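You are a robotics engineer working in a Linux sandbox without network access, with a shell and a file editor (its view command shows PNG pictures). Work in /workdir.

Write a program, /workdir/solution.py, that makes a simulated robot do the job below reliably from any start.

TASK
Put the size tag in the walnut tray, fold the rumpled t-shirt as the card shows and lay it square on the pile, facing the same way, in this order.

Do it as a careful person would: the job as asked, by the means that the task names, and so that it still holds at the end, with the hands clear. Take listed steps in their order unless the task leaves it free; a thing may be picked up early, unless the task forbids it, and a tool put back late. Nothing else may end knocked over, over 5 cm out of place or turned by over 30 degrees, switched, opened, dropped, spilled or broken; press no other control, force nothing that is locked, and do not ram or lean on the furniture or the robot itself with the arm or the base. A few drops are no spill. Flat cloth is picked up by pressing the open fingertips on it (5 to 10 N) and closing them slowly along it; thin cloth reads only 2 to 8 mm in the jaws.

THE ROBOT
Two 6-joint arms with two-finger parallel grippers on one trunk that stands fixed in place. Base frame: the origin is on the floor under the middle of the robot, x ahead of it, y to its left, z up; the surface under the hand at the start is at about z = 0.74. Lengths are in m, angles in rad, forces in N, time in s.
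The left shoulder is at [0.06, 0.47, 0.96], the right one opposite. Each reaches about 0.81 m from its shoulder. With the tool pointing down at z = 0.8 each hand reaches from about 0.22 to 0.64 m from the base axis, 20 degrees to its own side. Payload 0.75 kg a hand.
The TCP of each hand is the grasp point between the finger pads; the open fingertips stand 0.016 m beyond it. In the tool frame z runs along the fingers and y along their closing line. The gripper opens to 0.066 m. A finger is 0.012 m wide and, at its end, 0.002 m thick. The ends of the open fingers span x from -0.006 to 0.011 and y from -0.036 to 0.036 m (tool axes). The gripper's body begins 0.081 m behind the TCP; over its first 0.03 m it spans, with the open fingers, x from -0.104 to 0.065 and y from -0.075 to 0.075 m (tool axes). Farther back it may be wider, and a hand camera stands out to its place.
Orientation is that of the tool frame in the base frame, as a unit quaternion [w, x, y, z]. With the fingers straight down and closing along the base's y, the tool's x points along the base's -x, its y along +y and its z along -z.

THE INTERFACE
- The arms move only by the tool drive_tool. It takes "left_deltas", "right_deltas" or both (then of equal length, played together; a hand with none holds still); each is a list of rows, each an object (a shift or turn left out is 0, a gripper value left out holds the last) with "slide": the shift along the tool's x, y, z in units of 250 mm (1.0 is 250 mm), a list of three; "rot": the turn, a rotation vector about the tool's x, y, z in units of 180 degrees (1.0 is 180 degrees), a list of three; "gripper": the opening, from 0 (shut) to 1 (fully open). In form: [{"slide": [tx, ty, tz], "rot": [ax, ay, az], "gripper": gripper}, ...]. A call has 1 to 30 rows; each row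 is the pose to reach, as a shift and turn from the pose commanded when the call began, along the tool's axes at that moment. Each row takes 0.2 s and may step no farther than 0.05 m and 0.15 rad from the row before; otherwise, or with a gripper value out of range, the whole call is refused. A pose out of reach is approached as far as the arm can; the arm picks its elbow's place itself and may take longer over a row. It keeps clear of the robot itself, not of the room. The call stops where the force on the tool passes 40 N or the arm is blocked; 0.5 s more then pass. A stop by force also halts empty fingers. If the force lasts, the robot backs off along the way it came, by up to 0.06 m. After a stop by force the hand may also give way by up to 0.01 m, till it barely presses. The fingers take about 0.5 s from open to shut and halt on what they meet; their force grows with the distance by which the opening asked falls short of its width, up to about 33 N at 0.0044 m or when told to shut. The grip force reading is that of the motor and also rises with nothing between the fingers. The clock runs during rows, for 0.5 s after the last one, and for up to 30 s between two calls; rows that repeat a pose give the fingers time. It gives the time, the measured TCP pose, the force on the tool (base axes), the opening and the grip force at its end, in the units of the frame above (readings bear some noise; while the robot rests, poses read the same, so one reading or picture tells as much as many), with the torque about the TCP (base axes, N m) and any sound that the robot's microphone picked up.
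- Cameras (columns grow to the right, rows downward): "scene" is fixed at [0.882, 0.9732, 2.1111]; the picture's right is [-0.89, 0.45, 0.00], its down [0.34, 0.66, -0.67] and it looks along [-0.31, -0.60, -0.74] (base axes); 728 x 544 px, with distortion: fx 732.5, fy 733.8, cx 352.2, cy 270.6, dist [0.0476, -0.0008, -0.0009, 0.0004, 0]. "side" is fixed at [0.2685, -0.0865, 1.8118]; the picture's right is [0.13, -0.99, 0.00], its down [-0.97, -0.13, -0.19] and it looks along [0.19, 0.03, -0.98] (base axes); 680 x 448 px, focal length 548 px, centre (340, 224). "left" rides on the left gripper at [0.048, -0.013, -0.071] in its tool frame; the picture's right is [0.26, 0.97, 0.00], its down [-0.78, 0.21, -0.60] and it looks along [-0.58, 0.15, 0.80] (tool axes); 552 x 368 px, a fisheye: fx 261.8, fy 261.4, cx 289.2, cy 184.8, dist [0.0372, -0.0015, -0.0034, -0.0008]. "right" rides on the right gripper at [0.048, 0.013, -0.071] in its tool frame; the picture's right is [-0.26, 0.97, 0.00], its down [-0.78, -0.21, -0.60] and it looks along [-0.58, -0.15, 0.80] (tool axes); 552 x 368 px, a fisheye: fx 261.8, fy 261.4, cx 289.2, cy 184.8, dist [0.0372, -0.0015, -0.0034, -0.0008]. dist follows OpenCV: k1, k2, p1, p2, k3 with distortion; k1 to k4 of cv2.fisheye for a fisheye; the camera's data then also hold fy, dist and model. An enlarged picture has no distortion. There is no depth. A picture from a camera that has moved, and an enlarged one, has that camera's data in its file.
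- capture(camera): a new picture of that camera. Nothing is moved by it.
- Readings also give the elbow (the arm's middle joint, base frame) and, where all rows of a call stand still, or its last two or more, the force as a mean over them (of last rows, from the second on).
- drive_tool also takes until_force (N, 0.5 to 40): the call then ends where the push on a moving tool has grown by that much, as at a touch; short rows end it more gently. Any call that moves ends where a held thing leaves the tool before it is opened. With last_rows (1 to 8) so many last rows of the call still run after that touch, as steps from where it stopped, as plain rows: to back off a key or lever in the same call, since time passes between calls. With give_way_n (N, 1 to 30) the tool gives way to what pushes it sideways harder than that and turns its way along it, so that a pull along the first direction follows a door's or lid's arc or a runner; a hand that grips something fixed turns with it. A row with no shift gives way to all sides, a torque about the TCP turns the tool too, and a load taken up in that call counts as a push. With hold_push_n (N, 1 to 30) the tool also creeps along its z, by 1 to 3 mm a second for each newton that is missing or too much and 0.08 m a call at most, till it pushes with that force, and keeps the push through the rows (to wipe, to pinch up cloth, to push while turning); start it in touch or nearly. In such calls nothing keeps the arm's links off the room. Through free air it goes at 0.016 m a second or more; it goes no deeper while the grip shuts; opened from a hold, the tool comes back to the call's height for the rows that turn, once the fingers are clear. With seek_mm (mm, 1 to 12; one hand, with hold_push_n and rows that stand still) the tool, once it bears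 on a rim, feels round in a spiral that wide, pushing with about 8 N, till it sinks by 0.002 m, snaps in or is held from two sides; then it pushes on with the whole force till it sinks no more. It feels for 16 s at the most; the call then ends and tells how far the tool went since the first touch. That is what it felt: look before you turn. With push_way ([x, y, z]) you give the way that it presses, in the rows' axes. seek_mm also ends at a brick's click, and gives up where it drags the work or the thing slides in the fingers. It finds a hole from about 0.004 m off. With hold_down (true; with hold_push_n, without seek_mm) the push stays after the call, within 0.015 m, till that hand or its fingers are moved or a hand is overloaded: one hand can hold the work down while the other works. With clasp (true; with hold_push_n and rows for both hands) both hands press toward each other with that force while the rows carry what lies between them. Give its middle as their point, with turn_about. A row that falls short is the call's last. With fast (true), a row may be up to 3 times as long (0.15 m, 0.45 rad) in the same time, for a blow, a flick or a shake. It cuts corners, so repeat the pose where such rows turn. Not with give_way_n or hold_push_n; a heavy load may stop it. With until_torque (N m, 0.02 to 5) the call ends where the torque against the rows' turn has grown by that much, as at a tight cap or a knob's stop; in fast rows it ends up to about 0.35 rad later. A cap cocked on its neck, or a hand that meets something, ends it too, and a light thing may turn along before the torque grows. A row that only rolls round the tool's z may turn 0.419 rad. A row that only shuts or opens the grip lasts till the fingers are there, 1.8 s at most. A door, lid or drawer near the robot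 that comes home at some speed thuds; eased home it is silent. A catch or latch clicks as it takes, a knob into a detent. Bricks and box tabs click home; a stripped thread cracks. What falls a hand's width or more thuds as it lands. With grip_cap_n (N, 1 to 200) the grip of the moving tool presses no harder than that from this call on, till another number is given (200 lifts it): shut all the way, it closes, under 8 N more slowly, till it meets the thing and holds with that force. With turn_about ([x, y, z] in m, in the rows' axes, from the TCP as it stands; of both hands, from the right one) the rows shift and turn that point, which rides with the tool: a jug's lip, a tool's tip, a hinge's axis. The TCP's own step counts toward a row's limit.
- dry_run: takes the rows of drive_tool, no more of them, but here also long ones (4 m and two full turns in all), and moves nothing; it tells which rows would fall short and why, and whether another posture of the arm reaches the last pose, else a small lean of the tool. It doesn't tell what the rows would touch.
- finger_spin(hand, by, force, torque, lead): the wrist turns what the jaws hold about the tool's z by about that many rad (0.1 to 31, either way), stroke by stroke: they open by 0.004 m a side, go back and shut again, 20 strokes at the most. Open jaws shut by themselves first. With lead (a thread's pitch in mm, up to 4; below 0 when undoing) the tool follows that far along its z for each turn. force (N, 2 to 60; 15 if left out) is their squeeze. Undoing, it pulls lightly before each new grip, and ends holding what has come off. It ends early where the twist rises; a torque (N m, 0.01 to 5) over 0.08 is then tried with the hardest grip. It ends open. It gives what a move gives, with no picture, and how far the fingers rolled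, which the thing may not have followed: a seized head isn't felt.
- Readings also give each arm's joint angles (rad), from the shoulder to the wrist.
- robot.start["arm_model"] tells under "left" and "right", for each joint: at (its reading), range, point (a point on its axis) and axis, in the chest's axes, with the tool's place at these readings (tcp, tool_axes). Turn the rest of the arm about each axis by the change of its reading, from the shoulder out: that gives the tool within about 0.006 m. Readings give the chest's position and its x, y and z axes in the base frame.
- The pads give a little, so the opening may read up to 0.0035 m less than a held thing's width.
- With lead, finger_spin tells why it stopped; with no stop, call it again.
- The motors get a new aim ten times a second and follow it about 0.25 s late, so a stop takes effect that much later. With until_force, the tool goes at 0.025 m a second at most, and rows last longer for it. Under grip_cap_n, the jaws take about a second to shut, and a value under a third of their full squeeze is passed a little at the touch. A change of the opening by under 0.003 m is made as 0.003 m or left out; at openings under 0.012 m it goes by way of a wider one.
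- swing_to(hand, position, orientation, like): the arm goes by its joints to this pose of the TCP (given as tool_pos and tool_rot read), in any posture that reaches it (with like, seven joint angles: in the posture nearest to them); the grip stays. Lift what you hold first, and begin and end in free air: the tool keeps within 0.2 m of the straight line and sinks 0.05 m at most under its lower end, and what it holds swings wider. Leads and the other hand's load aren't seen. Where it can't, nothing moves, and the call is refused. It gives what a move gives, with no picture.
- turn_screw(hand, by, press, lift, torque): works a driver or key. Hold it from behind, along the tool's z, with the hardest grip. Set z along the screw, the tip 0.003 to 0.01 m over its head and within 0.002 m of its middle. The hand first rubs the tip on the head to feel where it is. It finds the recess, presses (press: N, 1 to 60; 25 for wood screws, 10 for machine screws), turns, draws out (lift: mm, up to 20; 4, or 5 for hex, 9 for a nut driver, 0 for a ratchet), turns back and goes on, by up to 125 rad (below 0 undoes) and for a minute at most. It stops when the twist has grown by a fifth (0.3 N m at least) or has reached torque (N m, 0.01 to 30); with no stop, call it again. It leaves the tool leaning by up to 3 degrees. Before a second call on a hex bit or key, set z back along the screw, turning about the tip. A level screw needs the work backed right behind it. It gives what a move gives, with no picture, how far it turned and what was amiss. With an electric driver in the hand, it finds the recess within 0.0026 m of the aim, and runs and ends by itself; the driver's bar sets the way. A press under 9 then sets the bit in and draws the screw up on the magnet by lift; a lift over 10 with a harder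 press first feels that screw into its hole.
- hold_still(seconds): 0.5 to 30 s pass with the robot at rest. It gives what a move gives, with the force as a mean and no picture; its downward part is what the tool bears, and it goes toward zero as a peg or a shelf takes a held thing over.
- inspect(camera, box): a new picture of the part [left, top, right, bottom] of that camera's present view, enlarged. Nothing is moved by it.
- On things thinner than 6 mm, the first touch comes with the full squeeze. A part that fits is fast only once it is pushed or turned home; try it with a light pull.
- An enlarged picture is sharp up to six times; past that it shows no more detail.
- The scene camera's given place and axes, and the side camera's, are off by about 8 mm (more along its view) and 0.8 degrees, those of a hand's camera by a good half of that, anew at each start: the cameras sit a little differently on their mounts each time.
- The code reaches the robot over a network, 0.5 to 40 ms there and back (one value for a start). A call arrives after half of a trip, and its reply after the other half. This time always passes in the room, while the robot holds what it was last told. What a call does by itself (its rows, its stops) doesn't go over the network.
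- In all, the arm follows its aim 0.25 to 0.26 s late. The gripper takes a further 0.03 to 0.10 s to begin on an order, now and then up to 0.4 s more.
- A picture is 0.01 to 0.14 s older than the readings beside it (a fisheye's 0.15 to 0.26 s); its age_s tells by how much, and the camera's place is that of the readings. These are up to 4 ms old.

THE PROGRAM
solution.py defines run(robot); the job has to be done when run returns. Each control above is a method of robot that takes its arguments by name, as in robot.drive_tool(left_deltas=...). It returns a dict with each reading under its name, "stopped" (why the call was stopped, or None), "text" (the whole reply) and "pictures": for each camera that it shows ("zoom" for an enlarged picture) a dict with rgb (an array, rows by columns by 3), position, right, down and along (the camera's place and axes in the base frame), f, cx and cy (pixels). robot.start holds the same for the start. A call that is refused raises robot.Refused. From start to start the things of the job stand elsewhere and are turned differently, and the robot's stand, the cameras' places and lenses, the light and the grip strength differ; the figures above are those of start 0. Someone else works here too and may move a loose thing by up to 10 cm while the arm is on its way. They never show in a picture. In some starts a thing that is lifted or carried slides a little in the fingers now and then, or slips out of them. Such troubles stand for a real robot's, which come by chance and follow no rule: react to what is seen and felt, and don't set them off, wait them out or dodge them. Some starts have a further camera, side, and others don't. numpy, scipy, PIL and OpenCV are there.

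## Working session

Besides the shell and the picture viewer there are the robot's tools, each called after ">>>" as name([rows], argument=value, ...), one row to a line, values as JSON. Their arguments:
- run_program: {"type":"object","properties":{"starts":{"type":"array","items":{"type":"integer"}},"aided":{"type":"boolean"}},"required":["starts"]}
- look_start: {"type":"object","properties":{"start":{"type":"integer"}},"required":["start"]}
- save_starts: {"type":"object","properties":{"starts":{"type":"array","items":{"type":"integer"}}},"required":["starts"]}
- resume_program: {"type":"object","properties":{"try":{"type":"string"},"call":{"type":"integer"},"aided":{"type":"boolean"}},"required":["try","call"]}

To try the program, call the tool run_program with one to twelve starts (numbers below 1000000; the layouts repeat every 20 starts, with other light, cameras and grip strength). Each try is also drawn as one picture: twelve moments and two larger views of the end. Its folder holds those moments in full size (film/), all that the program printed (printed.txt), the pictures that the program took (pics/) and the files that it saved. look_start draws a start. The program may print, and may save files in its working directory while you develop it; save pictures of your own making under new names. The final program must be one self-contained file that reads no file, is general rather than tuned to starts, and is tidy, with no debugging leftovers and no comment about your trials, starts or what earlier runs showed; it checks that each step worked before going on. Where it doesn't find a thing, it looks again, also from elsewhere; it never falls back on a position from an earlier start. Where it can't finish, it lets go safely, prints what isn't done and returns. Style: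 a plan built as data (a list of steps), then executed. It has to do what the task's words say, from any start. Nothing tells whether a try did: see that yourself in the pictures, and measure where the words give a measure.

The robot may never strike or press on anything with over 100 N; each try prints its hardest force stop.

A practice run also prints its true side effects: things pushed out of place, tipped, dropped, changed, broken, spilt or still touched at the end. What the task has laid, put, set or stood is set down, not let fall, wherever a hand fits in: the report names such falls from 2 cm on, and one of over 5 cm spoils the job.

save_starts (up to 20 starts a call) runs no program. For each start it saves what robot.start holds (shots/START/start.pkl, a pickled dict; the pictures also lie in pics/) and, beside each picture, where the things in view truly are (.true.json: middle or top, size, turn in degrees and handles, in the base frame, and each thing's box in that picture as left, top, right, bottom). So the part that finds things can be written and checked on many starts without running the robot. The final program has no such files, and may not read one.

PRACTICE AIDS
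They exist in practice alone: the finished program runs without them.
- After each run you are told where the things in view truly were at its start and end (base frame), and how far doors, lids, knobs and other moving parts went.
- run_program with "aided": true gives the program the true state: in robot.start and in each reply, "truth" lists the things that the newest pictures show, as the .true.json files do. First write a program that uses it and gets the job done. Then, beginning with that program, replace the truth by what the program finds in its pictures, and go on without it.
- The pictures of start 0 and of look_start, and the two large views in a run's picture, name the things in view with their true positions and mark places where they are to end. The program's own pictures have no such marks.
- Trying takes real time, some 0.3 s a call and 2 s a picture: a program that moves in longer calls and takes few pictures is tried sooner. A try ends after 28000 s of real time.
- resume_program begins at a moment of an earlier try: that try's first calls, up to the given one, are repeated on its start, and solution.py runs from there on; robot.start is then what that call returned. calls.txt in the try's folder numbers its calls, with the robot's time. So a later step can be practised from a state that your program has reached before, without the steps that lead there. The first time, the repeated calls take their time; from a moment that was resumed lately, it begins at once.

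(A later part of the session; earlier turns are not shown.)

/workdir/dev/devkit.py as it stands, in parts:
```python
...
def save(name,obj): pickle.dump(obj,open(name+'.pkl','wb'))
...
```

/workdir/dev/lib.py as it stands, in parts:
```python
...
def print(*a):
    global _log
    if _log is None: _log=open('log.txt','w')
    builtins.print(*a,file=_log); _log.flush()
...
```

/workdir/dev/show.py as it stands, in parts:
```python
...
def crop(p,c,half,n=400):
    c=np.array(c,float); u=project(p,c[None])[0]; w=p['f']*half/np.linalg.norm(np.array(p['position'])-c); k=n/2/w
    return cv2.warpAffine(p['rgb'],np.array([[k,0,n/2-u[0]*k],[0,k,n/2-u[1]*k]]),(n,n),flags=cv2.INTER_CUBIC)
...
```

>>> run_program(starts=[260,261,262,263,264,265,266,267,268,269])

```text
start 260: the program ran to its end; ended at 382 s after 224 calls; force stops 0; side effects: none; picture: runs/032_start260/film.png
truly, at the start (base frame, m): size tag middle [0.476, -0.416, 0.791], turned -61.0 degrees; walnut tray top [0.371, 0.249, 0.745], turned -74.0 degrees; rumpled green t-shirt middle [0.363, 0.039, 0.773], its own corners (two of the hem, then the upper outer ends) [[0.317, -0.043, 0.742], [0.282, 0.13, 0.745], [0.353, 0.107, 0.741], [0.368, 0.018, 0.741]], the middle of its top edge [0.375, 0.106, 0.742], 18% lying open; walnut tray middle [0.371, 0.249, 0.751], turned -74.0 degrees; folded green t-shirt middle [0.501, -0.411, 0.771], turned -66.0 degrees; folded green t-shirt middle [0.508, -0.404, 0.75], turned -68.0 degrees
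truly, at the end (base frame, m): size tag middle [0.366, 0.26, 0.754], turned 107.0 degrees; walnut tray top [0.366, 0.254, 0.745], turned -73.0 degrees; rumpled green t-shirt middle [0.476, -0.419, 0.793], its own corners (two of the hem, then the upper outer ends) [[0.554, -0.357, 0.783], [0.579, -0.408, 0.783], [0.475, -0.375, 0.783], [0.505, -0.437, 0.797]], the middle of its top edge [0.582, -0.378, 0.787], 29% lying open; folded green t-shirt middle [0.488, -0.412, 0.771], turned -68.0 degrees; walnut tray middle [0.366, 0.254, 0.751], turned -73.0 degrees; folded green t-shirt middle [0.495, -0.412, 0.75], turned -68.0 degrees
The job is done.

start 261: the program ran to its end; ended at 335 s after 195 calls; force stops 0; side effects: none; picture: runs/032_start261/film.png
truly, at the start (base frame, m): size tag middle [0.428, -0.279, 0.791], turned -91.0 degrees; walnut tray top [0.458, 0.407, 0.745], turned -74.0 degrees; rumpled green t-shirt middle [0.498, 0.158, 0.773], its own corners (two of the hem, then the upper outer ends) [[0.445, 0.079, 0.742], [0.424, 0.255, 0.745], [0.493, 0.226, 0.741], [0.5, 0.136, 0.741]], the middle of its top edge [0.515, 0.223, 0.742], 18% lying open; walnut tray middle [0.458, 0.407, 0.751], turned -74.0 degrees; folded green t-shirt middle [0.452, -0.286, 0.771], turned -95.0 degrees; folded green t-shirt middle [0.462, -0.289, 0.75], turned -98.0 degrees
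truly, at the end (base frame, m): size tag middle [0.45, 0.405, 0.754], turned -167.0 degrees; walnut tray top [0.458, 0.407, 0.745], turned -74.0 degrees; rumpled green t-shirt middle [0.443, -0.286, 0.793], its own corners (two of the hem, then the upper outer ends) [[0.551, -0.271, 0.783], [0.541, -0.306, 0.783], [0.467, -0.244, 0.783], [0.452, -0.326, 0.791]], the middle of its top edge [0.551, -0.291, 0.79], 27% lying open; folded green t-shirt middle [0.443, -0.283, 0.771], turned -98.0 degrees; folded green t-shirt middle [0.451, -0.285, 0.75], turned -97.0 degrees; walnut tray middle [0.458, 0.407, 0.751], turned -74.0 degrees
The job is done.

start 262: the program ran to its end; ended at 308 s after 180 calls; force stops 0; side effects: none; picture: runs/032_start262/film.png
truly, at the start (base frame, m): size tag middle [0.398, -0.316, 0.791], turned -54.0 degrees; walnut tray top [0.437, 0.401, 0.745], turned -106.0 degrees; rumpled green t-shirt middle [0.441, 0.088, 0.773], its own corners (two of the hem, then the upper outer ends) [[0.366, 0.03, 0.742], [0.401, 0.203, 0.745], [0.457, 0.155, 0.741], [0.437, 0.067, 0.741]], the middle of its top edge [0.477, 0.145, 0.742], 18% lying open; folded green t-shirt middle [0.421, -0.307, 0.771], turned -59.0 degrees; folded green t-shirt middle [0.427, -0.302, 0.75], turned -61.0 degrees; walnut tray middle [0.437, 0.401, 0.751], turned -106.0 degrees
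truly, at the end (base frame, m): size tag middle [0.434, 0.4, 0.754], turned -16.0 degrees; walnut tray top [0.437, 0.401, 0.745], turned -106.0 degrees; rumpled green t-shirt middle [0.405, -0.311, 0.792], its own corners (two of the hem, then the upper outer ends) [[0.491, -0.241, 0.783], [0.495, -0.303, 0.783], [0.416, -0.275, 0.782], [0.434, -0.333, 0.79]], the middle of its top edge [0.504, -0.27, 0.788], 30% lying open; folded green t-shirt middle [0.412, -0.309, 0.771], turned -70.0 degrees; folded green t-shirt middle [0.423, -0.301, 0.75], turned -70.0 degrees; walnut tray middle [0.437, 0.401, 0.751], turned -106.0 degrees
The job is done.

start 263: the program ran to its end; ended at 364 s after 225 calls; force stops 1, the hardest at 40 N; side effects: none; picture: runs/032_start263/film.png
truly, at the start (base frame, m): size tag middle [0.389, -0.249, 0.791], turned -108.0 degrees; walnut tray top [0.353, 0.361, 0.745], turned -57.0 degrees; rumpled green t-shirt middle [0.364, 0.058, 0.773], its own corners (two of the hem, then the upper outer ends) [[0.318, -0.024, 0.742], [0.283, 0.149, 0.745], [0.354, 0.126, 0.741], [0.369, 0.037, 0.741]], the middle of its top edge [0.377, 0.124, 0.742], 18% lying open; walnut tray middle [0.353, 0.361, 0.751], turned -57.0 degrees; folded green t-shirt middle [0.409, -0.263, 0.771], turned -113.0 degrees; folded green t-shirt middle [0.419, -0.259, 0.75], turned -115.0 degrees; folding card middle [0.748, -0.122, 0.873], turned -111.0 degrees
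truly, at the end (base frame, m): size tag middle [0.351, 0.368, 0.754], turned -60.0 degrees; walnut tray top [0.353, 0.366, 0.745], turned -58.0 degrees; rumpled green t-shirt middle [0.387, -0.266, 0.793], its own corners (two of the hem, then the upper outer ends) [[0.493, -0.3, 0.783], [0.472, -0.318, 0.783], [0.424, -0.222, 0.782], [0.375, -0.309, 0.8]], the middle of its top edge [0.487, -0.303, 0.792], 26% lying open; folded green t-shirt middle [0.397, -0.268, 0.771], turned -113.0 degrees; walnut tray middle [0.353, 0.366, 0.751], turned -58.0 degrees; folded green t-shirt middle [0.403, -0.263, 0.75], turned -114.0 degrees
The job is done.

start 264: the program ran to its end; ended at 362 s after 217 calls; force stops 0; side effects: none; picture: runs/032_start264/film.png
truly, at the start (base frame, m): size tag middle [0.543, -0.336, 0.791], turned -91.0 degrees; walnut tray top [0.498, 0.335, 0.745], turned -127.0 degrees; rumpled green t-shirt middle [0.562, 0.096, 0.773], its own corners (two of the hem, then the upper outer ends) [[0.5, 0.025, 0.742], [0.501, 0.202, 0.745], [0.566, 0.165, 0.741], [0.562, 0.075, 0.741]], the middle of its top edge [0.587, 0.159, 0.742], 19% lying open; walnut tray middle [0.498, 0.335, 0.751], turned -127.0 degrees; folded green t-shirt middle [0.567, -0.344, 0.771], turned -95.0 degrees; folded green t-shirt middle [0.577, -0.346, 0.75], turned -98.0 degrees
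truly, at the end (base frame, m): size tag middle [0.492, 0.34, 0.754], turned 141.0 degrees; walnut tray top [0.495, 0.34, 0.745], turned -128.0 degrees; rumpled green t-shirt middle [0.569, -0.342, 0.793], its own corners (two of the hem, then the upper outer ends) [[0.661, -0.342, 0.783], [0.653, -0.381, 0.783], [0.596, -0.311, 0.783], [0.583, -0.38, 0.791]], the middle of its top edge [0.682, -0.352, 0.786], 29% lying open; walnut tray middle [0.495, 0.34, 0.751], turned -128.0 degrees; folded green t-shirt middle [0.576, -0.339, 0.771], turned -98.0 degrees; folded green t-shirt middle [0.582, -0.343, 0.75], turned -97.0 degrees
The job is done.

start 265: the program ran to its end; ended at 404 s after 238 calls; force stops 3, the hardest at 40 N; side effects: none; picture: runs/032_start265/film.png
truly, at the start (base frame, m): size tag middle [0.429, -0.423, 0.791], turned -105.0 degrees; walnut tray top [0.339, 0.183, 0.745], turned -120.0 degrees; rumpled green t-shirt middle [0.489, -0.126, 0.773], its own corners (two of the hem, then the upper outer ends) [[0.433, -0.202, 0.742], [0.42, -0.026, 0.745], [0.488, -0.057, 0.741], [0.491, -0.147, 0.741]], the middle of its top edge [0.509, -0.062, 0.742], 18% lying open; walnut tray middle [0.339, 0.183, 0.751], turned -120.0 degrees; folded green t-shirt middle [0.45, -0.436, 0.771], turned -109.0 degrees; folded green t-shirt middle [0.46, -0.434, 0.75], turned -112.0 degrees
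truly, at the end (base frame, m): size tag middle [0.347, 0.204, 0.754], turned -118.0 degrees; walnut tray top [0.339, 0.192, 0.745], turned -119.0 degrees; rumpled green t-shirt middle [0.399, -0.423, 0.794], its own corners (two of the hem, then the upper outer ends) [[0.442, -0.465, 0.792], [0.454, -0.49, 0.783], [0.426, -0.406, 0.783], [0.417, -0.474, 0.8]], the middle of its top edge [0.498, -0.487, 0.783], 30% lying open; folded green t-shirt middle [0.429, -0.433, 0.771], turned -123.0 degrees; folded green t-shirt middle [0.437, -0.424, 0.75], turned -126.0 degrees; walnut tray middle [0.339, 0.192, 0.751], turned -119.0 degrees
The job is done.

start 266: the program ran to its end; ended at 353 s after 238 calls; force stops 2, the hardest at 42 N; side effects: none; picture: runs/032_start266/film.png
truly, at the start (base frame, m): size tag middle [0.363, -0.355, 0.791], turned -92.0 degrees; walnut tray top [0.411, 0.28, 0.745], turned -89.0 degrees; rumpled green t-shirt middle [0.414, -0.03, 0.773], its own corners (two of the hem, then the upper outer ends) [[0.36, -0.107, 0.742], [0.342, 0.068, 0.745], [0.41, 0.039, 0.741], [0.416, -0.051, 0.741]], the middle of its top edge [0.432, 0.035, 0.742], 19% lying open; folded green t-shirt middle [0.387, -0.363, 0.771], turned -96.0 degrees; folded green t-shirt middle [0.397, -0.366, 0.75], turned -99.0 degrees; walnut tray middle [0.411, 0.28, 0.751], turned -89.0 degrees
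truly, at the end (base frame, m): size tag middle [0.428, 0.285, 0.754], turned 6.0 degrees; walnut tray top [0.415, 0.286, 0.745], turned -90.0 degrees; rumpled green t-shirt middle [0.373, -0.362, 0.796], its own corners (two of the hem, then the upper outer ends) [[0.473, -0.363, 0.783], [0.461, -0.347, 0.783], [0.401, -0.314, 0.782], [0.385, -0.406, 0.792]], the middle of its top edge [0.48, -0.378, 0.795], 27% lying open; folded green t-shirt middle [0.387, -0.366, 0.771], turned -98.0 degrees; folded green t-shirt middle [0.399, -0.372, 0.75], turned -98.0 degrees; walnut tray middle [0.415, 0.286, 0.751], turned -90.0 degrees
The job is done.

start 267: the program ran to its end; ended at 358 s after 217 calls; force stops 0; side effects: none; picture: runs/032_start267/film.png
truly, at the start (base frame, m): size tag middle [0.484, -0.407, 0.791], turned -59.0 degrees; walnut tray top [0.416, 0.366, 0.745], turned -57.0 degrees; rumpled green t-shirt middle [0.49, 0.068, 0.773], its own corners (two of the hem, then the upper outer ends) [[0.425, -0.001, 0.742], [0.433, 0.176, 0.745], [0.496, 0.136, 0.741], [0.489, 0.047, 0.741]], the middle of its top edge [0.518, 0.129, 0.742], 18% lying open; walnut tray middle [0.416, 0.366, 0.751], turned -57.0 degrees; folded green t-shirt middle [0.509, -0.4, 0.771], turned -63.0 degrees; folded green t-shirt middle [0.515, -0.395, 0.75], turned -66.0 degrees; folding card middle [0.745, 0.013, 0.873], turned -102.0 degrees
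truly, at the end (base frame, m): size tag middle [0.411, 0.368, 0.754], turned -59.0 degrees; walnut tray top [0.412, 0.371, 0.745], turned -58.0 degrees; rumpled green t-shirt middle [0.488, -0.403, 0.794], its own corners (two of the hem, then the upper outer ends) [[0.575, -0.334, 0.783], [0.572, -0.358, 0.783], [0.484, -0.353, 0.783], [0.515, -0.438, 0.794]], the middle of its top edge [0.582, -0.356, 0.796], 27% lying open; walnut tray middle [0.412, 0.371, 0.751], turned -58.0 degrees; folded green t-shirt middle [0.495, -0.399, 0.771], turned -65.0 degrees; folded green t-shirt middle [0.501, -0.4, 0.75], turned -65.0 degrees
The job is done.

start 268: the program ran to its end; ended at 368 s after 217 calls; force stops 0; side effects: none; picture: runs/032_start268/film.png
truly, at the start (base frame, m): size tag middle [0.501, -0.35, 0.791], turned -86.0 degrees; walnut tray top [0.351, 0.353, 0.745], turned -79.0 degrees; rumpled green t-shirt middle [0.443, 0.085, 0.773], its own corners (two of the hem, then the upper outer ends) [[0.364, 0.033, 0.742], [0.412, 0.203, 0.745], [0.465, 0.15, 0.741], [0.437, 0.064, 0.741]], the middle of its top edge [0.484, 0.139, 0.742], 18% lying open; walnut tray middle [0.351, 0.353, 0.751], turned -79.0 degrees; folded green t-shirt middle [0.525, -0.356, 0.771], turned -91.0 degrees; folded green t-shirt middle [0.536, -0.354, 0.75], turned -94.0 degrees
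truly, at the end (base frame, m): size tag middle [0.353, 0.354, 0.754], turned -170.0 degrees; walnut tray top [0.354, 0.354, 0.745], turned -80.0 degrees; rumpled green t-shirt middle [0.515, -0.349, 0.793], its own corners (two of the hem, then the upper outer ends) [[0.617, -0.322, 0.783], [0.611, -0.371, 0.783], [0.543, -0.302, 0.783], [0.551, -0.363, 0.795]], the middle of its top edge [0.627, -0.348, 0.787], 27% lying open; walnut tray middle [0.354, 0.354, 0.751], turned -80.0 degrees; folded green t-shirt middle [0.521, -0.348, 0.771], turned -91.0 degrees; folded green t-shirt middle [0.529, -0.345, 0.75], turned -91.0 degrees
The job is done.

start 269: the program ran to its end; ended at 383 s after 240 calls; force stops 0; side effects: none; picture: runs/032_start269/film.png
truly, at the start (base frame, m): size tag middle [0.524, -0.395, 0.791], turned -105.0 degrees; walnut tray top [0.559, 0.411, 0.745], turned -56.0 degrees; rumpled green t-shirt middle [0.578, 0.055, 0.773], its own corners (two of the hem, then the upper outer ends) [[0.523, -0.021, 0.742], [0.508, 0.155, 0.745], [0.576, 0.124, 0.741], [0.58, 0.034, 0.741]], the middle of its top edge [0.598, 0.12, 0.742], 18% lying open
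truly, at the end (base frame, m): size tag middle [0.558, 0.406, 0.754], turned -146.0 degrees; walnut tray top [0.559, 0.411, 0.745], turned -55.0 degrees; rumpled green t-shirt middle [0.535, -0.393, 0.793], its own corners (two of the hem, then the upper outer ends) [[0.639, -0.386, 0.783], [0.615, -0.413, 0.783], [0.545, -0.364, 0.783], [0.539, -0.396, 0.796]], the middle of its top edge [0.648, -0.415, 0.801], 30% lying open; folded green t-shirt middle [0.545, -0.39, 0.771], turned -102.0 degrees; folded green t-shirt middle [0.553, -0.397, 0.75], turned -101.0 degrees; walnut tray middle [0.559, 0.411, 0.751], turned -55.0 degrees
Trying to put the size tag in the tray: the size tag was missed.
The job is done.
```

```bash
cd /workdir/runs; ls 032_start265 032_start265/film; ls 032_start265/pics | tail -n 12; python3 -c "
from PIL import Image
print(Image.open('032_start265/film.png').size)
import glob
for f in sorted(glob.glob('032_start265/film/*'))[-4:]: print(f, Image.open(f).size if f.endswith('png') or f.endswith('jpg') else '')"
```

```text
032_start265:
calls.txt
film
film.png
pics
printed.txt
solution.py

032_start265/film:
00_0s.png
01_17s.png
02_59s.png
03_82s.png
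04_111s.png
05_132s.png
06_160s.png
07_189s.png
08_228s.png
09_293s.png
10_346s.png
11_404s.png
253_right.json
253_right.png
255_right.json
255_right.png
257_left.json
257_left.png
260_left.json
260_left.png
269_left.json
269_left.png
271_left.json
271_left.png
(1280, 1000)
032_start265/film/08_228s.png (640, 400)
032_start265/film/09_293s.png (640, 400)
032_start265/film/10_346s.png (640, 400)
032_start265/film/11_404s.png (640, 400)
```

View /workdir/runs/032_start265/film.png

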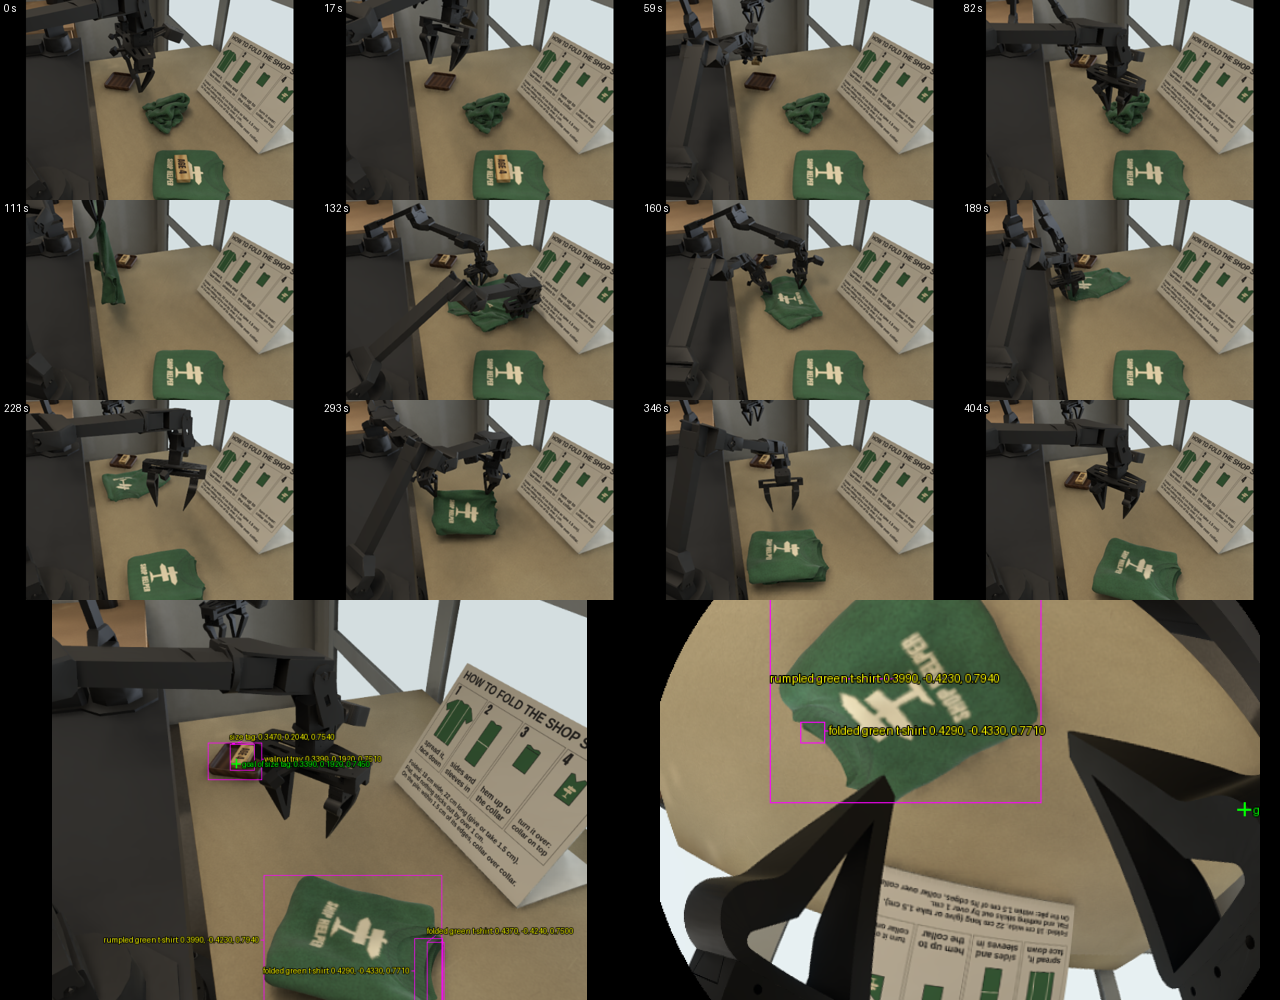

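```bash
cd /workdir/runs; cat > /tmp/t32.py <<'E'
import numpy as np
D={260:([0.476,-0.419],[[0.554,-0.357],[0.579,-0.408],[0.475,-0.375],[0.505,-0.437]],[0.582,-0.378],[0.488,-0.412],-68,[0.495,-0.412],[0.501,-0.411],-66),
261:([0.443,-0.286],[[0.551,-0.271],[0.541,-0.306],[0.467,-0.244],[0.452,-0.326]],[0.551,-0.291],[0.443,-0.283],-98,[0.451,-0.285],[0.452,-0.286],-95),
262:([0.405,-0.311],[[0.491,-0.241],[0.495,-0.303],[0.416,-0.275],[0.434,-0.333]],[0.504,-0.27],[0.412,-0.309],-70,[0.423,-0.301],[0.421,-0.307],-59),
263:([0.387,-0.266],[[0.493,-0.3],[0.472,-0.318],[0.424,-0.222],[0.375,-0.309]],[0.487,-0.303],[0.397,-0.268],-113,[0.403,-0.263],[0.409,-0.263],-113),
264:([0.569,-0.342],[[0.661,-0.342],[0.653,-0.381],[0.596,-0.311],[0.583,-0.38]],[0.682,-0.352],[0.576,-0.339],-98,[0.582,-0.343],[0.567,-0.344],-95),
265:([0.399,-0.423],[[0.442,-0.465],[0.454,-0.49],[0.426,-0.406],[0.417,-0.474]],[0.498,-0.487],[0.429,-0.433],-123,[0.437,-0.424],[0.45,-0.436],-109),
266:([0.373,-0.362],[[0.473,-0.363],[0.461,-0.347],[0.401,-0.314],[0.385,-0.406]],[0.48,-0.378],[0.387,-0.366],-98,[0.399,-0.372],[0.387,-0.363],-96),
267:([0.488,-0.403],[[0.575,-0.334],[0.572,-0.358],[0.484,-0.353],[0.515,-0.438]],[0.582,-0.356],[0.495,-0.399],-65,[0.501,-0.4],[0.509,-0.4],-63),
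268:([0.515,-0.349],[[0.617,-0.322],[0.611,-0.371],[0.543,-0.302],[0.551,-0.363]],[0.627,-0.348],[0.521,-0.348],-91,[0.529,-0.345],[0.525,-0.356],-91),
269:([0.535,-0.393],[[0.639,-0.386],[0.615,-0.413],[0.545,-0.364],[0.539,-0.396]],[0.648,-0.415],[0.545,-0.39],-102,[0.553,-0.397],[0.524,-0.395],-102)}
if __name__=='__main__':
  for k,(m,c,n,p,a,p2,p0,a0) in D.items():
    t=np.radians(a+90); R=np.array([[np.cos(t),np.sin(t)],[-np.sin(t),np.cos(t)]]); L=lambda q:(1000*(np.array(q)-p)@R.T).round().astype(int).tolist()
    print(k,'mid',L(m),'neck',L(n),'hem',L(c[:2]),'sleeves',L(c[2:]),'lower',L(p2),'pile moved',round(1000*np.linalg.norm(np.subtract(p,p0))),a-a0)
E
python3 /tmp/t32.py
python3 - <<'E'
from PIL import Image, ImageDraw
W=Image.new('RGB',(640*3,400*4))
for i,k in enumerate(range(260,270)):
    im=Image.open(f'/workdir/runs/032_start{k}/film.png').convert('RGB').crop((0,600,640,1000)); ImageDraw.Draw(im).text((5,5),str(k),fill='yellow')
    W.paste(im,(640*(i%3),400*(i//3)))
W.save('/workdir/v/b.png')
E
cat /workdir/dev/pk.py; cat 032_start265/pics/271_left.json; grep -n "def lies_square" -B2 -A22 /workdir/solution.py; grep -n "def lay_on_pile" -A32 /workdir/solution.py
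```

```text
260 mid [-14, -2] neck [100, -4] hem [[82, 26], [86, -30]] sleeves [[2, 39], [6, -30]] lower [6, -3] pile moved 13 -2
261 mid [0, -3] neck [108, 7] hem [[105, 27], [100, -9]] sleeves [[18, 42], [15, -41]] lower [8, -1] pile moved 9 -3
262 mid [-7, 1] neck [100, 5] hem [[97, 37], [80, -23]] sleeves [[15, 31], [12, -30]] lower [13, 4] pile moved 9 -11
263 mid [-10, -2] neck [97, 3] hem [[101, 8], [89, -17]] sleeves [[7, 53], [-4, -46]] lower [4, 7] pile moved 13 0
264 mid [-7, -4] neck [107, 2] hem [[85, 9], [82, -31]] sleeves [[16, 31], [13, -40]] lower [6, -3] pile moved 10 -3
265 mid [-31, -8] neck [87, -8] hem [[28, -20], [52, -34]] sleeves [[-17, 21], [12, -41]] lower [2, 12] pile moved 21 -14
266 mid [-14, 2] neck [94, 1] hem [[85, 15], [71, 29]] sleeves [[7, 53], [4, -40]] lower [13, -4] pile moved 3 -2
267 mid [-8, -1] neck [97, 2] hem [[100, 25], [87, 5]] sleeves [[9, 46], [2, -44]] lower [5, -3] pile moved 14 -2
268 mid [-6, -1] neck [106, 2] hem [[96, 28], [90, -21]] sleeves [[21, 46], [30, -14]] lower [8, 3] pile moved 9 0
269 mid [-9, -5] neck [106, -3] hem [[91, 23], [73, -8]] sleeves [[-5, 25], [-5, -7]] lower [9, -5] pile moved 22 0
"""packets on the pile, in the top shirt's true frame, with its 18 x 22 outline"""
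from sh2 import *
def looks(r,which):
    for f in files(r,which):
        V,T=load(f)
        if 'shirt' in T and 'top' in T and np.linalg.norm(np.subtract(T['shirt']['centre'],T['top']['centre'])[:2])<0.09: yield f,V,T
def picture(r,V,T,cell=0.00095,z=0.80):
    B=C.Box(T['top']['centre'][:2],np.radians(T['top']['yaw']+90),(0.229,0.189)); g=C.Grid((-0.16,0.16),(-0.15,0.15),cell); g.xy=B.world(g.xy[...,0],g.xy[...,1])
    V=sorted(V,key=lambda v:-g.sample(v,v.rgb,z,eyes_of(r)[v.hand].field)[1][40:-40,40:-40].mean())[:1]
    im=np.ascontiguousarray(bright(flip(rgb_of(g,V,eyes_of(r),z)))); H,W=im.shape[:2]
    for a in (-0.11,0.11):
        for c in (-0.09,0,0.09): cv2.drawMarker(im,(int(W/2-c/cell),int(H/2-a/cell)),(255,60,60),0,9,1)
    return im,B
if __name__=='__main__':
    ims=[];lab=[]
    for k in sys.argv[3:]:
        r=f'{sys.argv[1]}_start{k}'
        for w in sys.argv[2].split(','):
            L=list(looks(r,[w.rstrip('$')]))
            if not L: continue
            f,V,T=L[-1 if w.endswith('$') else 0]; im,B=picture(r,V,T); ims.append(im); n=B.local(T['shirt']['neck'][:2])
            lab.append(f"{k} {os.path.basename(f)[1:-4]} z{T['shirt']['top_z']} n{n[0]*1000:.0f},{n[1]*1000:.0f}")
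    montage(ims,4,'/workdir/v/a.png',lab)
{"position": [0.3236, 0.1813, 1.0893], "right": [0.9767, 0.2036, 0.0677], "down": [0.1628, -0.9086, 0.3846], "along": [0.1399, -0.3646, -0.9206], "f": 261.8, "cx": 289.2, "cy": 184.8, "fy": 261.4, "dist": [0.0372, -0.0015, -0.0034, -0.0008], "model": "fisheye", "age_s": 0.16}1542-
1543-
1544:def lies_square(scene):
1545-    pile = scene.pile
1546-    packet = scene.laid and scene.on_pile(scene.close_up(pile.middle, PACKET_TOP), PACKET_TOP, 0.08)
1547-    if not packet or packet.frame is None:
1548-        return False
1549-    scene.under_print, scene.print_height = Box(packet.frame.local(pile.middle), wrap(pile.angle - packet.frame.angle)), PACKET_TOP
1550-    offset, beyond = pile.local(packet.frame.world(*PRINT_MIDDLE)) - PRINT_MIDDLE - (PILE_NECK, 0), pile.distance(packet.outline).max()
1551-    return np.abs(offset).max() < 0.025 and abs(scene.under_print.angle) < 0.14 and beyond < 0.045
1552-
1553-
1554-# ---------------------------------------------------------------- the plan
1555-
1556-
1557-def all_found(scene):
1558-    return None not in (scene.tag, scene.tray, scene.pile) and scene.heap is not None
1559-
1560-
1561-def ready_to_lay(scene):
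1562-    return side_folded(scene) and pile_fetched(scene)
1563-
1564-
1565-def park(scene):
1566-    scene.views([{}])
1530:def lay_on_pile(scene):
1531-    """Takes the shirt along the other side's fold, draws it clear of the pile and lays it on that in a Z, the front on top."""
1532-    body, pile = scene.body, scene.pile
1533-    scene.see_shirt(0.03)
1534-    shirt, _ = scene.shirt, frame_of_shirt(scene)
1535-    middle = (shirt.lower_edge()[0] + max(shirt.extent(across)[1] for across in (-0.054, 0, 0.054))) / 2
1536-    pinch(body, seam_spots(shirt, SECOND_SIDE), 0.72, wrap(pile.angle - shirt.frame.angle))
1537-    along = np.mean([squared(shirt).local(backed(body.pose(hand), -0.016)[:2])[0] for hand in HANDS]) + 0.3 * PILE_NECK - 0.7 * middle
1538-    body.move({hand: [shifted(body.aim(hand), vec(0, 0, 0.015)), shifted(body.aim(hand), OFF_THE_PILE)] for hand in HANDS}, step=0.03)
1539-    drape(body, pile.world(along, 0.068), pile.angle + np.pi, pile.axes[1], LAST_FOLD, PILE_TOP, step=0.024)
1540-    scene.laid = True
1541-    body.let_go(HANDS, 0.4, 0.02 * pile.axes[1])
1542-
1543-
1544-def lies_square(scene):
1545-    pile = scene.pile
1546-    packet = scene.laid and scene.on_pile(scene.close_up(pile.middle, PACKET_TOP), PACKET_TOP, 0.08)
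1547-    if not packet or packet.frame is None:
1548-        return False
1549-    scene.under_print, scene.print_height = Box(packet.frame.local(pile.middle), wrap(pile.angle - packet.frame.angle)), PACKET_TOP
1550-    offset, beyond = pile.local(packet.frame.world(*PRINT_MIDDLE)) - PRINT_MIDDLE - (PILE_NECK, 0), pile.distance(packet.outline).max()
1551-    return np.abs(offset).max() < 0.025 and abs(scene.under_print.angle) < 0.14 and beyond < 0.045
1552-
1553-
1554-# ---------------------------------------------------------------- the plan
1555-
1556-
1557-def all_found(scene):
1558-    return None not in (scene.tag, scene.tray, scene.pile) and scene.heap is not None
1559-
1560-
1561-def ready_to_lay(scene):
1562-    return side_folded(scene) and pile_fetched(scene)
```

View /workdir/v/b.png

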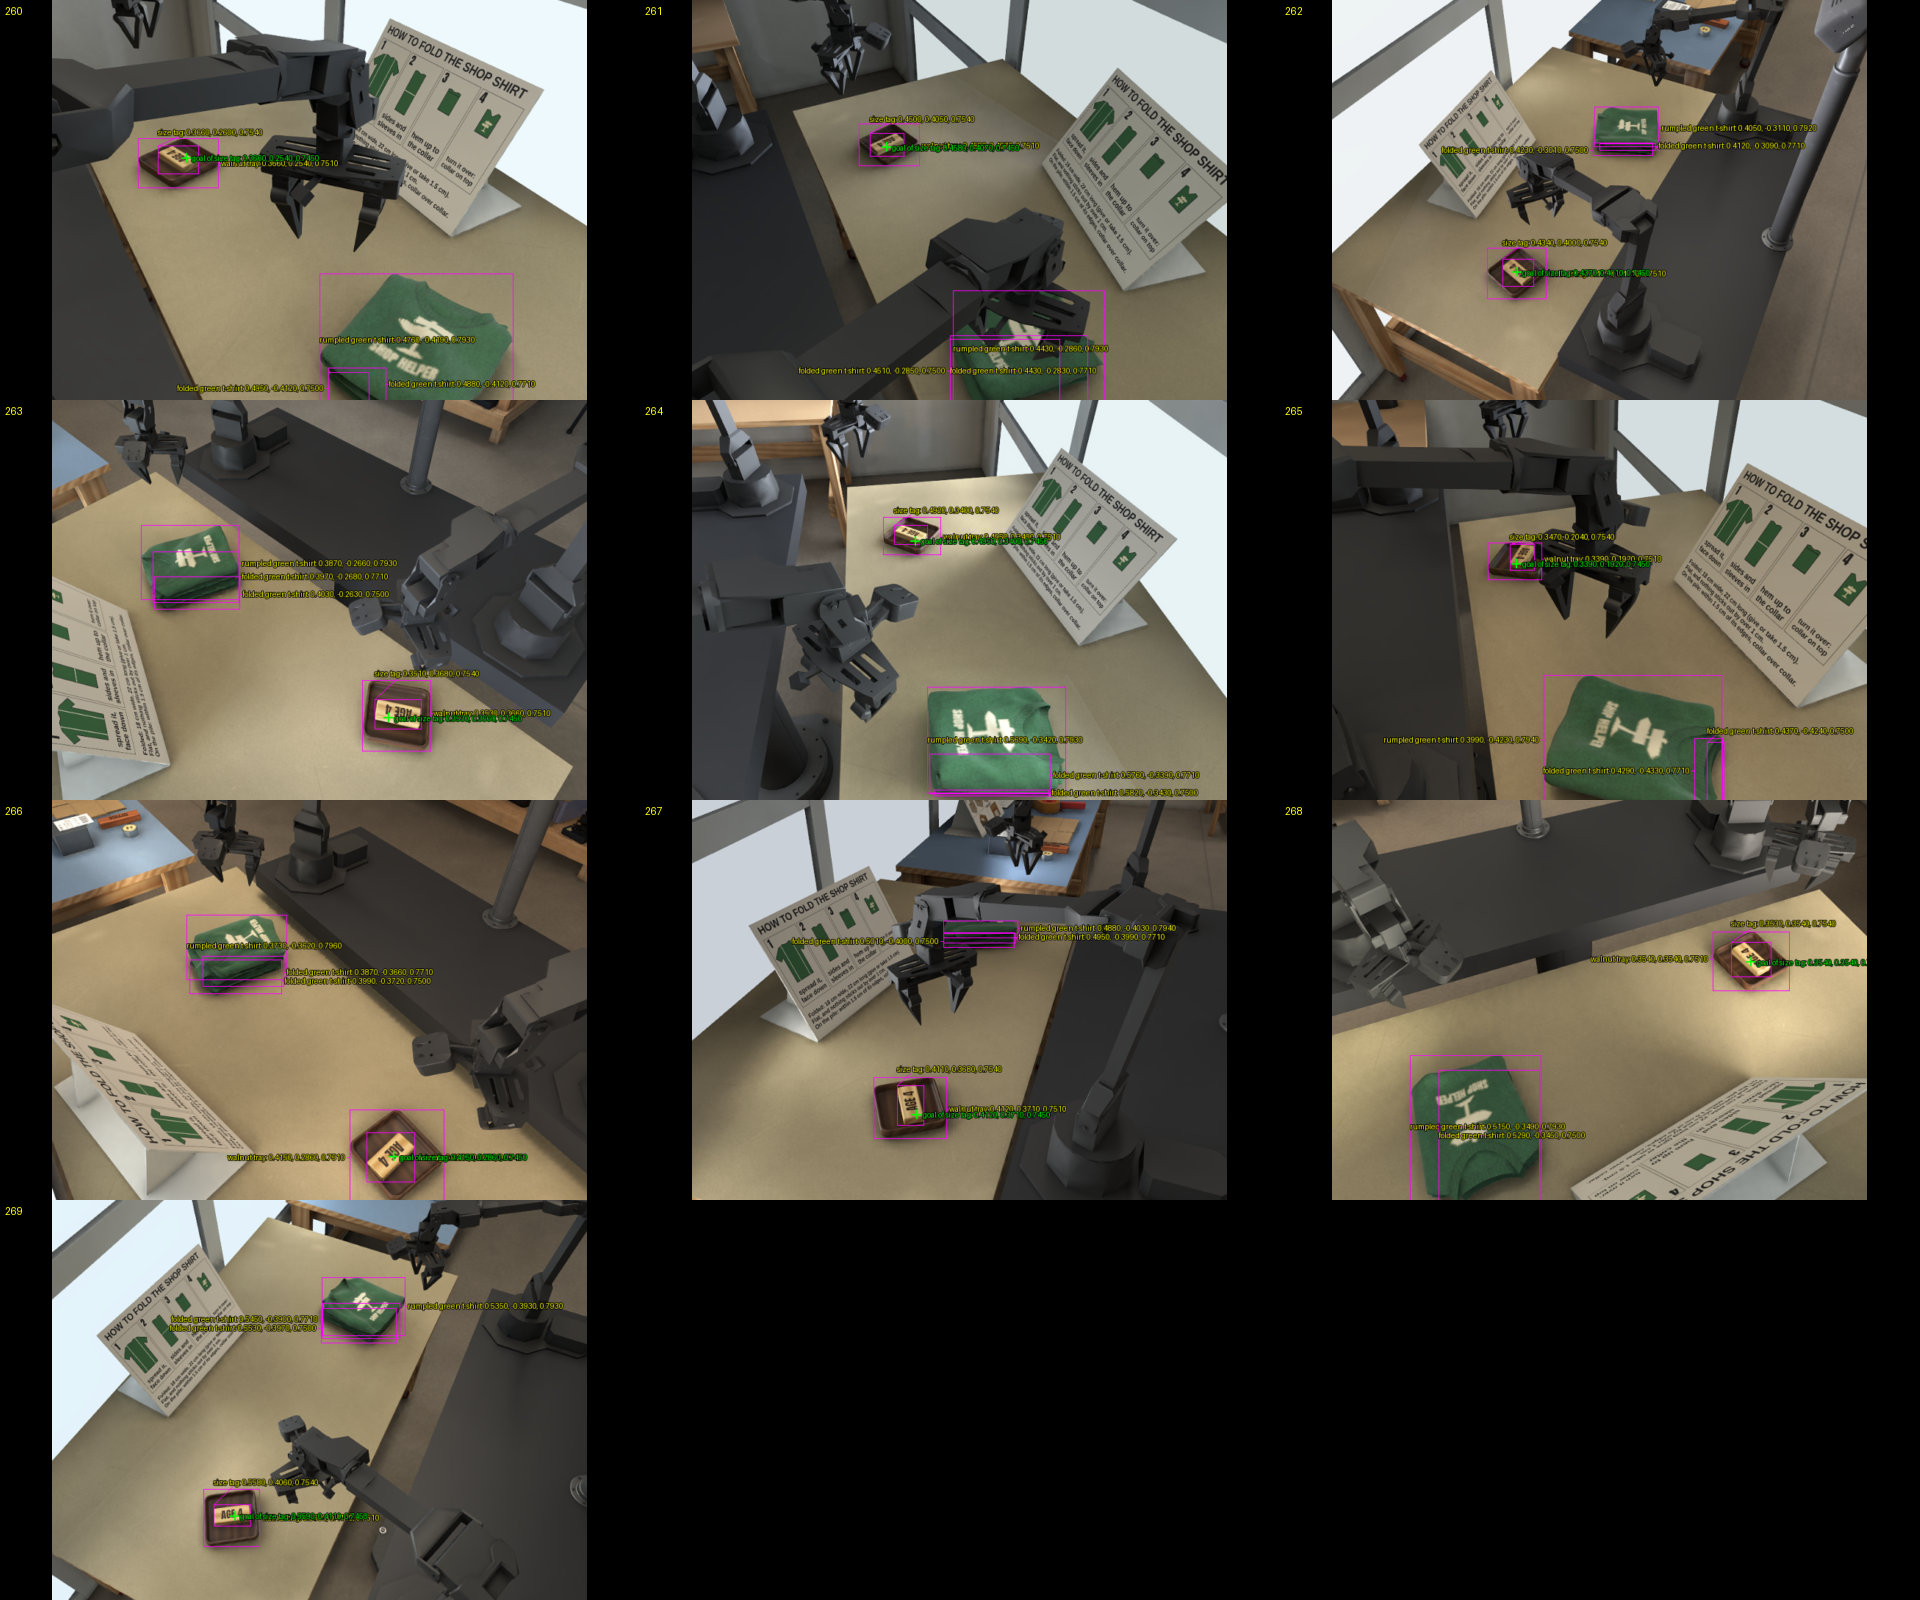

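```bash
cd /workdir/runs; sed -n 518,622p /workdir/solution.py; sed -n 1367,1400p /workdir/solution.py; sed -n 1465,1530p /workdir/solution.py; grep -c capture 032_start265/calls.txt; grep capture 032_start265/calls.txt | tail -n 22 | cut -c1-100
```

```text
# ---------------------------------------------------------------- the shirt

# The shirt's own frame: its origin is the back of the neck, "along" runs from the hem up, "across" to the left of that.
HEM, HALF_WIDTH, COLLAR_TIP = -0.415, 0.155, (0.0135, 0.054)
PRINT_MIDDLE = vec(-0.11, 0)
PRINT = [  # the signpost and its caption: along from and to, across from and to, how white
    (-0.165, -0.1455, -0.049, 0.049, 0.75),
    (-0.14, -0.132, -0.017, 0.017, 1),
    (-0.132, -0.0565, -0.004, 0.004, 1),
    (-0.1065, -0.0875, -0.0235, 0.036, 1),
    (-0.084, -0.063, -0.037, 0.0235, 1),
]


def print_model(points):
    """How white the print is at these points of the shirt's own frame."""
    along, across = np.moveaxis(points, -1, 0)
    depths = [np.minimum(np.minimum(along - a, b - along), np.minimum(across - c, d - across)) for a, b, c, d, _ in PRINT]
    return np.max([white[4] * np.clip(0.5 + depth / 0.005, 0, 1) for depth, white in zip(depths, PRINT)], axis=0)


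def find_print(chart, mask):
    """The shirt's own frame as its print tells it, how well the print matches, and how much it is distorted."""
    grid = chart.grid
    green = np.median(chart.green[mask])
    ink = np.float32(np.clip((0.85 * green - chart.green) / (0.6 * green), 0, 1) * (grid.distance(mask) < -0.006))
    ink = cv2.GaussianBlur(ink, (0, 0), 0.001 / grid.cell)
    middle = np.unravel_index(cv2.blur(ink, (int(0.12 / grid.cell),) * 2).argmax(), ink.shape)
    reach = int(0.08 / grid.cell)
    crop = tuple(slice(max(i - 2 * reach, 0), i + 2 * reach) for i in middle)
    offsets = np.dstack(np.mgrid[-reach : reach + 1, -reach : reach + 1]) * grid.cell
    best = (-np.inf, None, None)
    for angle in np.arange(0, 2 * np.pi, np.pi / 30):
        model = print_model(Box((0, 0), angle).local(offsets) + PRINT_MIDDLE)
        match = cv2.filter2D(ink[crop], -1, np.float32(model - 0.3), borderType=cv2.BORDER_CONSTANT)
        if match.max() > best[0]:
            best = (match.max(), grid.xy[crop][np.unravel_index(match.argmax(), match.shape)], angle)
    points = Grid((-0.064, 0.062), (-0.058, 0.059)).xy.reshape(-1, 2)
    model = print_model(points + PRINT_MIDDLE)
    upright = Box(best[1], best[2]).axes

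    def seen(x):
        return grid.read(ink, best[1] + 0.05 * x[:2] + points @ (np.eye(2) + x[2:].reshape(2, 2)) @ upright)

    x = least_squares(lambda x: np.r_[seen(x - 1) - model, 6 * (x[2:] - 1)], np.ones(6), diff_step=0.01, max_nfev=20).x - 1
    (a, b), (c, d) = np.eye(2) + x[2:].reshape(2, 2)
    frame = Box(best[1] + 0.05 * x[:2], wrap(best[2] + np.arctan2(b - c, a + d)))
    match = float(unit(seen(x) - seen(x).mean()) @ unit(model - model.mean()))
    return Box(frame.world(*-PRINT_MIDDLE), frame.angle), match, float(max(abs(a - 1), abs(d - 1), abs(b + c)))


class Shirt:
    """The shirt as it lies just now. Its frame is None unless the print shows."""

    def __init__(self, chart, mask):
        self.grid, self.mask, self.outline = chart.grid, mask, chart.grid.outline(mask)
        frame, self.match, self.distortion = find_print(chart, ndimage.binary_fill_holes(~self.grid.opened(~mask, 0.02)))
        self.frame = frame if self.match > 0.65 and self.distortion < 0.6 else None
        footprint = self.grid.blobs(self.grid.opened(chart.footprint & (self.grid.distance(mask) < 0.005), 0.002))
        self.tips = find_tips(self.grid, footprint[0] if footprint else mask)

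    def covers(self, along, across):
        return bool((self.grid.read(self.mask, self.frame.world(along, across)) > 0.5).all())

    def extent(self, across):
        """From where to where the cloth reaches along the line at this distance from the middle."""
        along = np.arange(-0.5, 0.1, 0.001)
        along = along[self.grid.read(self.mask, self.frame.world(along, across)) > 0.5]
        if len(along) == 0:
            raise Failed("the shirt is not spread")
        return along[0], along[-1]

    def lower_edge(self, width=0.07):
        """The hem or fold across from the collar: its place, its slope, and how far it strays from straight."""
        across = np.linspace(-width, width, 19)
        along = np.array([self.extent(a)[0] for a in across])
        slope, place = np.polyfit(across, along, 1)
        return place, slope, np.abs(along - slope * across - place).max()

    def hem_tips(self):
        """The corners of a square end of the shirt's width, left and right as seen from outside it; or None."""
        along, across = np.mgrid[-0.0425:0.15:0.005, -0.2125:0.213:0.005]
        square = (along > -0.005) & (np.abs(across) < HALF_WIDTH - 0.005)

        def misfit(pair):
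            left, right = (tip.place for tip in pair)
            end = Box((left + right) / 2, heading(left - right) - np.pi / 2)
            return np.abs(self.grid.read(self.mask, end.world(along, across)) - square).sum() / square.sum()

        pairs = [(a, b) for a, b in permutations(self.tips, 2) if 0.22 < np.linalg.norm(a.place - b.place) < 0.35]
        return min((pair for pair in pairs if misfit(pair) < 0.18), key=misfit, default=None)

    def collar_tip(self, side):
        points, usual = self.frame.local(self.outline), vec(COLLAR_TIP[0], side * COLLAR_TIP[1])
        near = points[np.linalg.norm(points - usual, axis=1) < 0.025]
        return near[np.argmax(near @ (1, 0.2 * side))] if len(near) else usual

    def shoulder(self, side, across):
        """A spot just inside the shoulder's edge."""
        tip = self.collar_tip(side)
        across = tip[1] + side * (across - COLLAR_TIP[1])
        return self.frame.world(min(self.extent(across)[1], tip[0] - 0.012) - 0.018, across)


# ---------------------------------------------------------------- moving
# ---------------------------------------------------------------- folding the shirt

HALFWAY, FIRST_SIDE, SECOND_SIDE = -0.204, -0.095, 0.094
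OFF_THE_PILE = vec(-0.03, 0.04, 0.035)
HEM_FOLD = [(-0.29, 0.255), (-0.283, 0.205), (-0.198, 0.17), (-0.118, 0.12), (-0.05, 0.06), (-0.025, 0.038), (0, 0.02)]
LAST_FOLD = [(0.017, 0.36), (0.002, 0.31), (-0.063, 0.245), (-0.098, 0.198), (-0.195, 0.198), (-0.185, 0.171), (-0.185, 0.171)]
LAST_FOLD += [(-0.145, 0.166), (-0.085, 0.116), (-0.037, 0.066), (0, 0.028)]


def frame_of_shirt(scene):
    if scene.shirt is None or scene.shirt.frame is None:
        raise Failed("the shirt's print doesn't show")
    return scene.shirt.frame


# How to take the shirt for spreading it: how far it is then turned, and whether it is laid away from the robot (1) or towards it (-1).
Hold = namedtuple("Hold", "spots grip turning toward span")


def spot_at(tip):
    return Spot(tip.place + 0.012 * way(tip.inward), tip.inward)


def by_corners(left, right, turning, toward):
    return Hold({"left": spot_at(left), "right": spot_at(right)}, 0.55, turning, toward, 2 * HALF_WIDTH)


def corner_holds(shirt, side=0.0):
    """Holds by two corners on the near side, or on the side turned from it by some angle; the best first."""
    tips = [(*Box((0, 0), side).local(tip.place), tip) for tip in shirt.tips]
    pairs = [(1.5 * (x + u) - (y - v) + 0.05 * (a.angle + b.angle), a, b) for (x, y, a), (u, v, b) in permutations(tips, 2) if y - v > 0.08]
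    return [by_corners(a, b, -side, 1) for _, a, b in sorted(pairs, key=lambda pair: pair[0])]


def flat(shirt):
    """Face up, the collar near or far. A hem that is tucked under, short of the waist, falls open when the waist is lifted."""
    if shirt.frame is None or abs(wrap(shirt.frame.angle, np.pi)) > 0.6:
        return False
    place, slope, _ = shirt.lower_edge()
    return shirt.covers(HALFWAY, vec(-0.135, 0.135)) and shirt.distortion < 0.25 and place + 0.13 * abs(slope) < -0.308


def is_spread(scene):
    scene.see_shirt(scene.middle())
    return flat(scene.shirt)


def fold_hem(scene):
    """Lifts the shirt along its waist and lays it down doubled, the hem under the collar."""
    body, frame = scene.body, frame_of_shirt(scene)
    toward = -np.sign(np.cos(frame.angle))
    sides = {hand: -toward * SIGN[hand] for hand in HANDS}
    pinch(body, {h: Spot(frame.world(HALFWAY + 0.0045 * s, 0.13 * s), frame.angle + np.pi / 2, 0.002) for h, s in sides.items()}, 0.42)
    x = max(0.52, scene.edge + 0.26) if toward > 0 else max(0.31, scene.edge + 0.04)
    drape(body, vec(x, scene.middle()), np.pi / 2, vec(toward, 0), HEM_FOLD)
    body.let_go(HANDS, 0.35, vec(0.025 * toward, 0))


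def doubled(shirt, longest=0.226):
    if shirt.frame is None:
        return False
    place, slope, stray = shirt.lower_edge()
    return 0.187 < -place < longest and abs(slope) < 0.25 and stray < 0.013


def hem_folded(scene):
    scene.see_shirt(scene.middle())
    return doubled(scene.shirt)


def seam_spots(shirt, across):
    """Where to pinch along a side fold, so that both hands get all layers: by the collar, and by the lower edge."""
    frame, fold = squared(shirt), shirt.lower_edge()[0]
    top, bottom = min(-0.036, 2 * fold - HEM - 0.013, shirt.extent(across)[1] - 0.016), shirt.extent(0.96 * across)[0] + 0.018
    return {"left": Spot(frame.world(bottom, across), frame.angle, 0.004), "right": Spot(frame.world(top, across), frame.angle, 0.0047, 0.016)}


def squared(shirt):
    """The shirt's frame, turned halfway to its lower edge."""
    angle = shirt.frame.angle - 0.5 * shirt.lower_edge()[1]
    return shirt.frame.moved(shirt.frame.world(*PRINT_MIDDLE) - PRINT_MIDDLE[0] * way(angle), angle)


def fold_side(scene):
    """Lifts the shirt along one side's fold, turns it and lays it down with that side and sleeve underneath."""
    body, frame = scene.body, frame_of_shirt(scene)
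    pinch(body, seam_spots(scene.shirt, FIRST_SIDE), 0.72, wrap(-np.pi / 2 - frame.angle))
    x, y = max(0.285, scene.edge + 0.02), 0.076 + np.linalg.norm(body.pose("left")[:2] - body.pose("right")[:2]) / 2
    course = lay_course(0.3, min(scene.farthest(y), 0.6) - x, 0.03, 0.024)
    drape(body, vec(x, y), np.pi / 2, vec(-1, 0), course)
    body.let_go(HANDS, 0.4, vec(-0.025, 0))


def side_folded(scene):
    scene.see_shirt(0.08)
    shirt = scene.shirt
    return doubled(shirt, 0.236) and shirt.covers(-0.11, vec(-0.07, 0.12)) and abs(wrap(shirt.frame.angle + np.pi / 2)) < 0.7


def lay_on_pile(scene):
63
116 201.9 s capture
118 205.3 s capture
131 228.0 s capture
133 231.5 s capture
146 249.4 s capture
148 252.9 s capture
150 257.7 s capture
151 257.7 s capture
153 259.4 s capture
154 259.4 s capture
172 300.7 s capture
174 304.1 s capture
187 324.9 s capture
189 328.4 s capture
202 349.2 s capture
204 352.7 s capture
220 375.7 s capture
222 379.1 s capture
224 382.1 s capture
226 385.5 s capture
235 397.7 s capture
237 401.2 s capture
```

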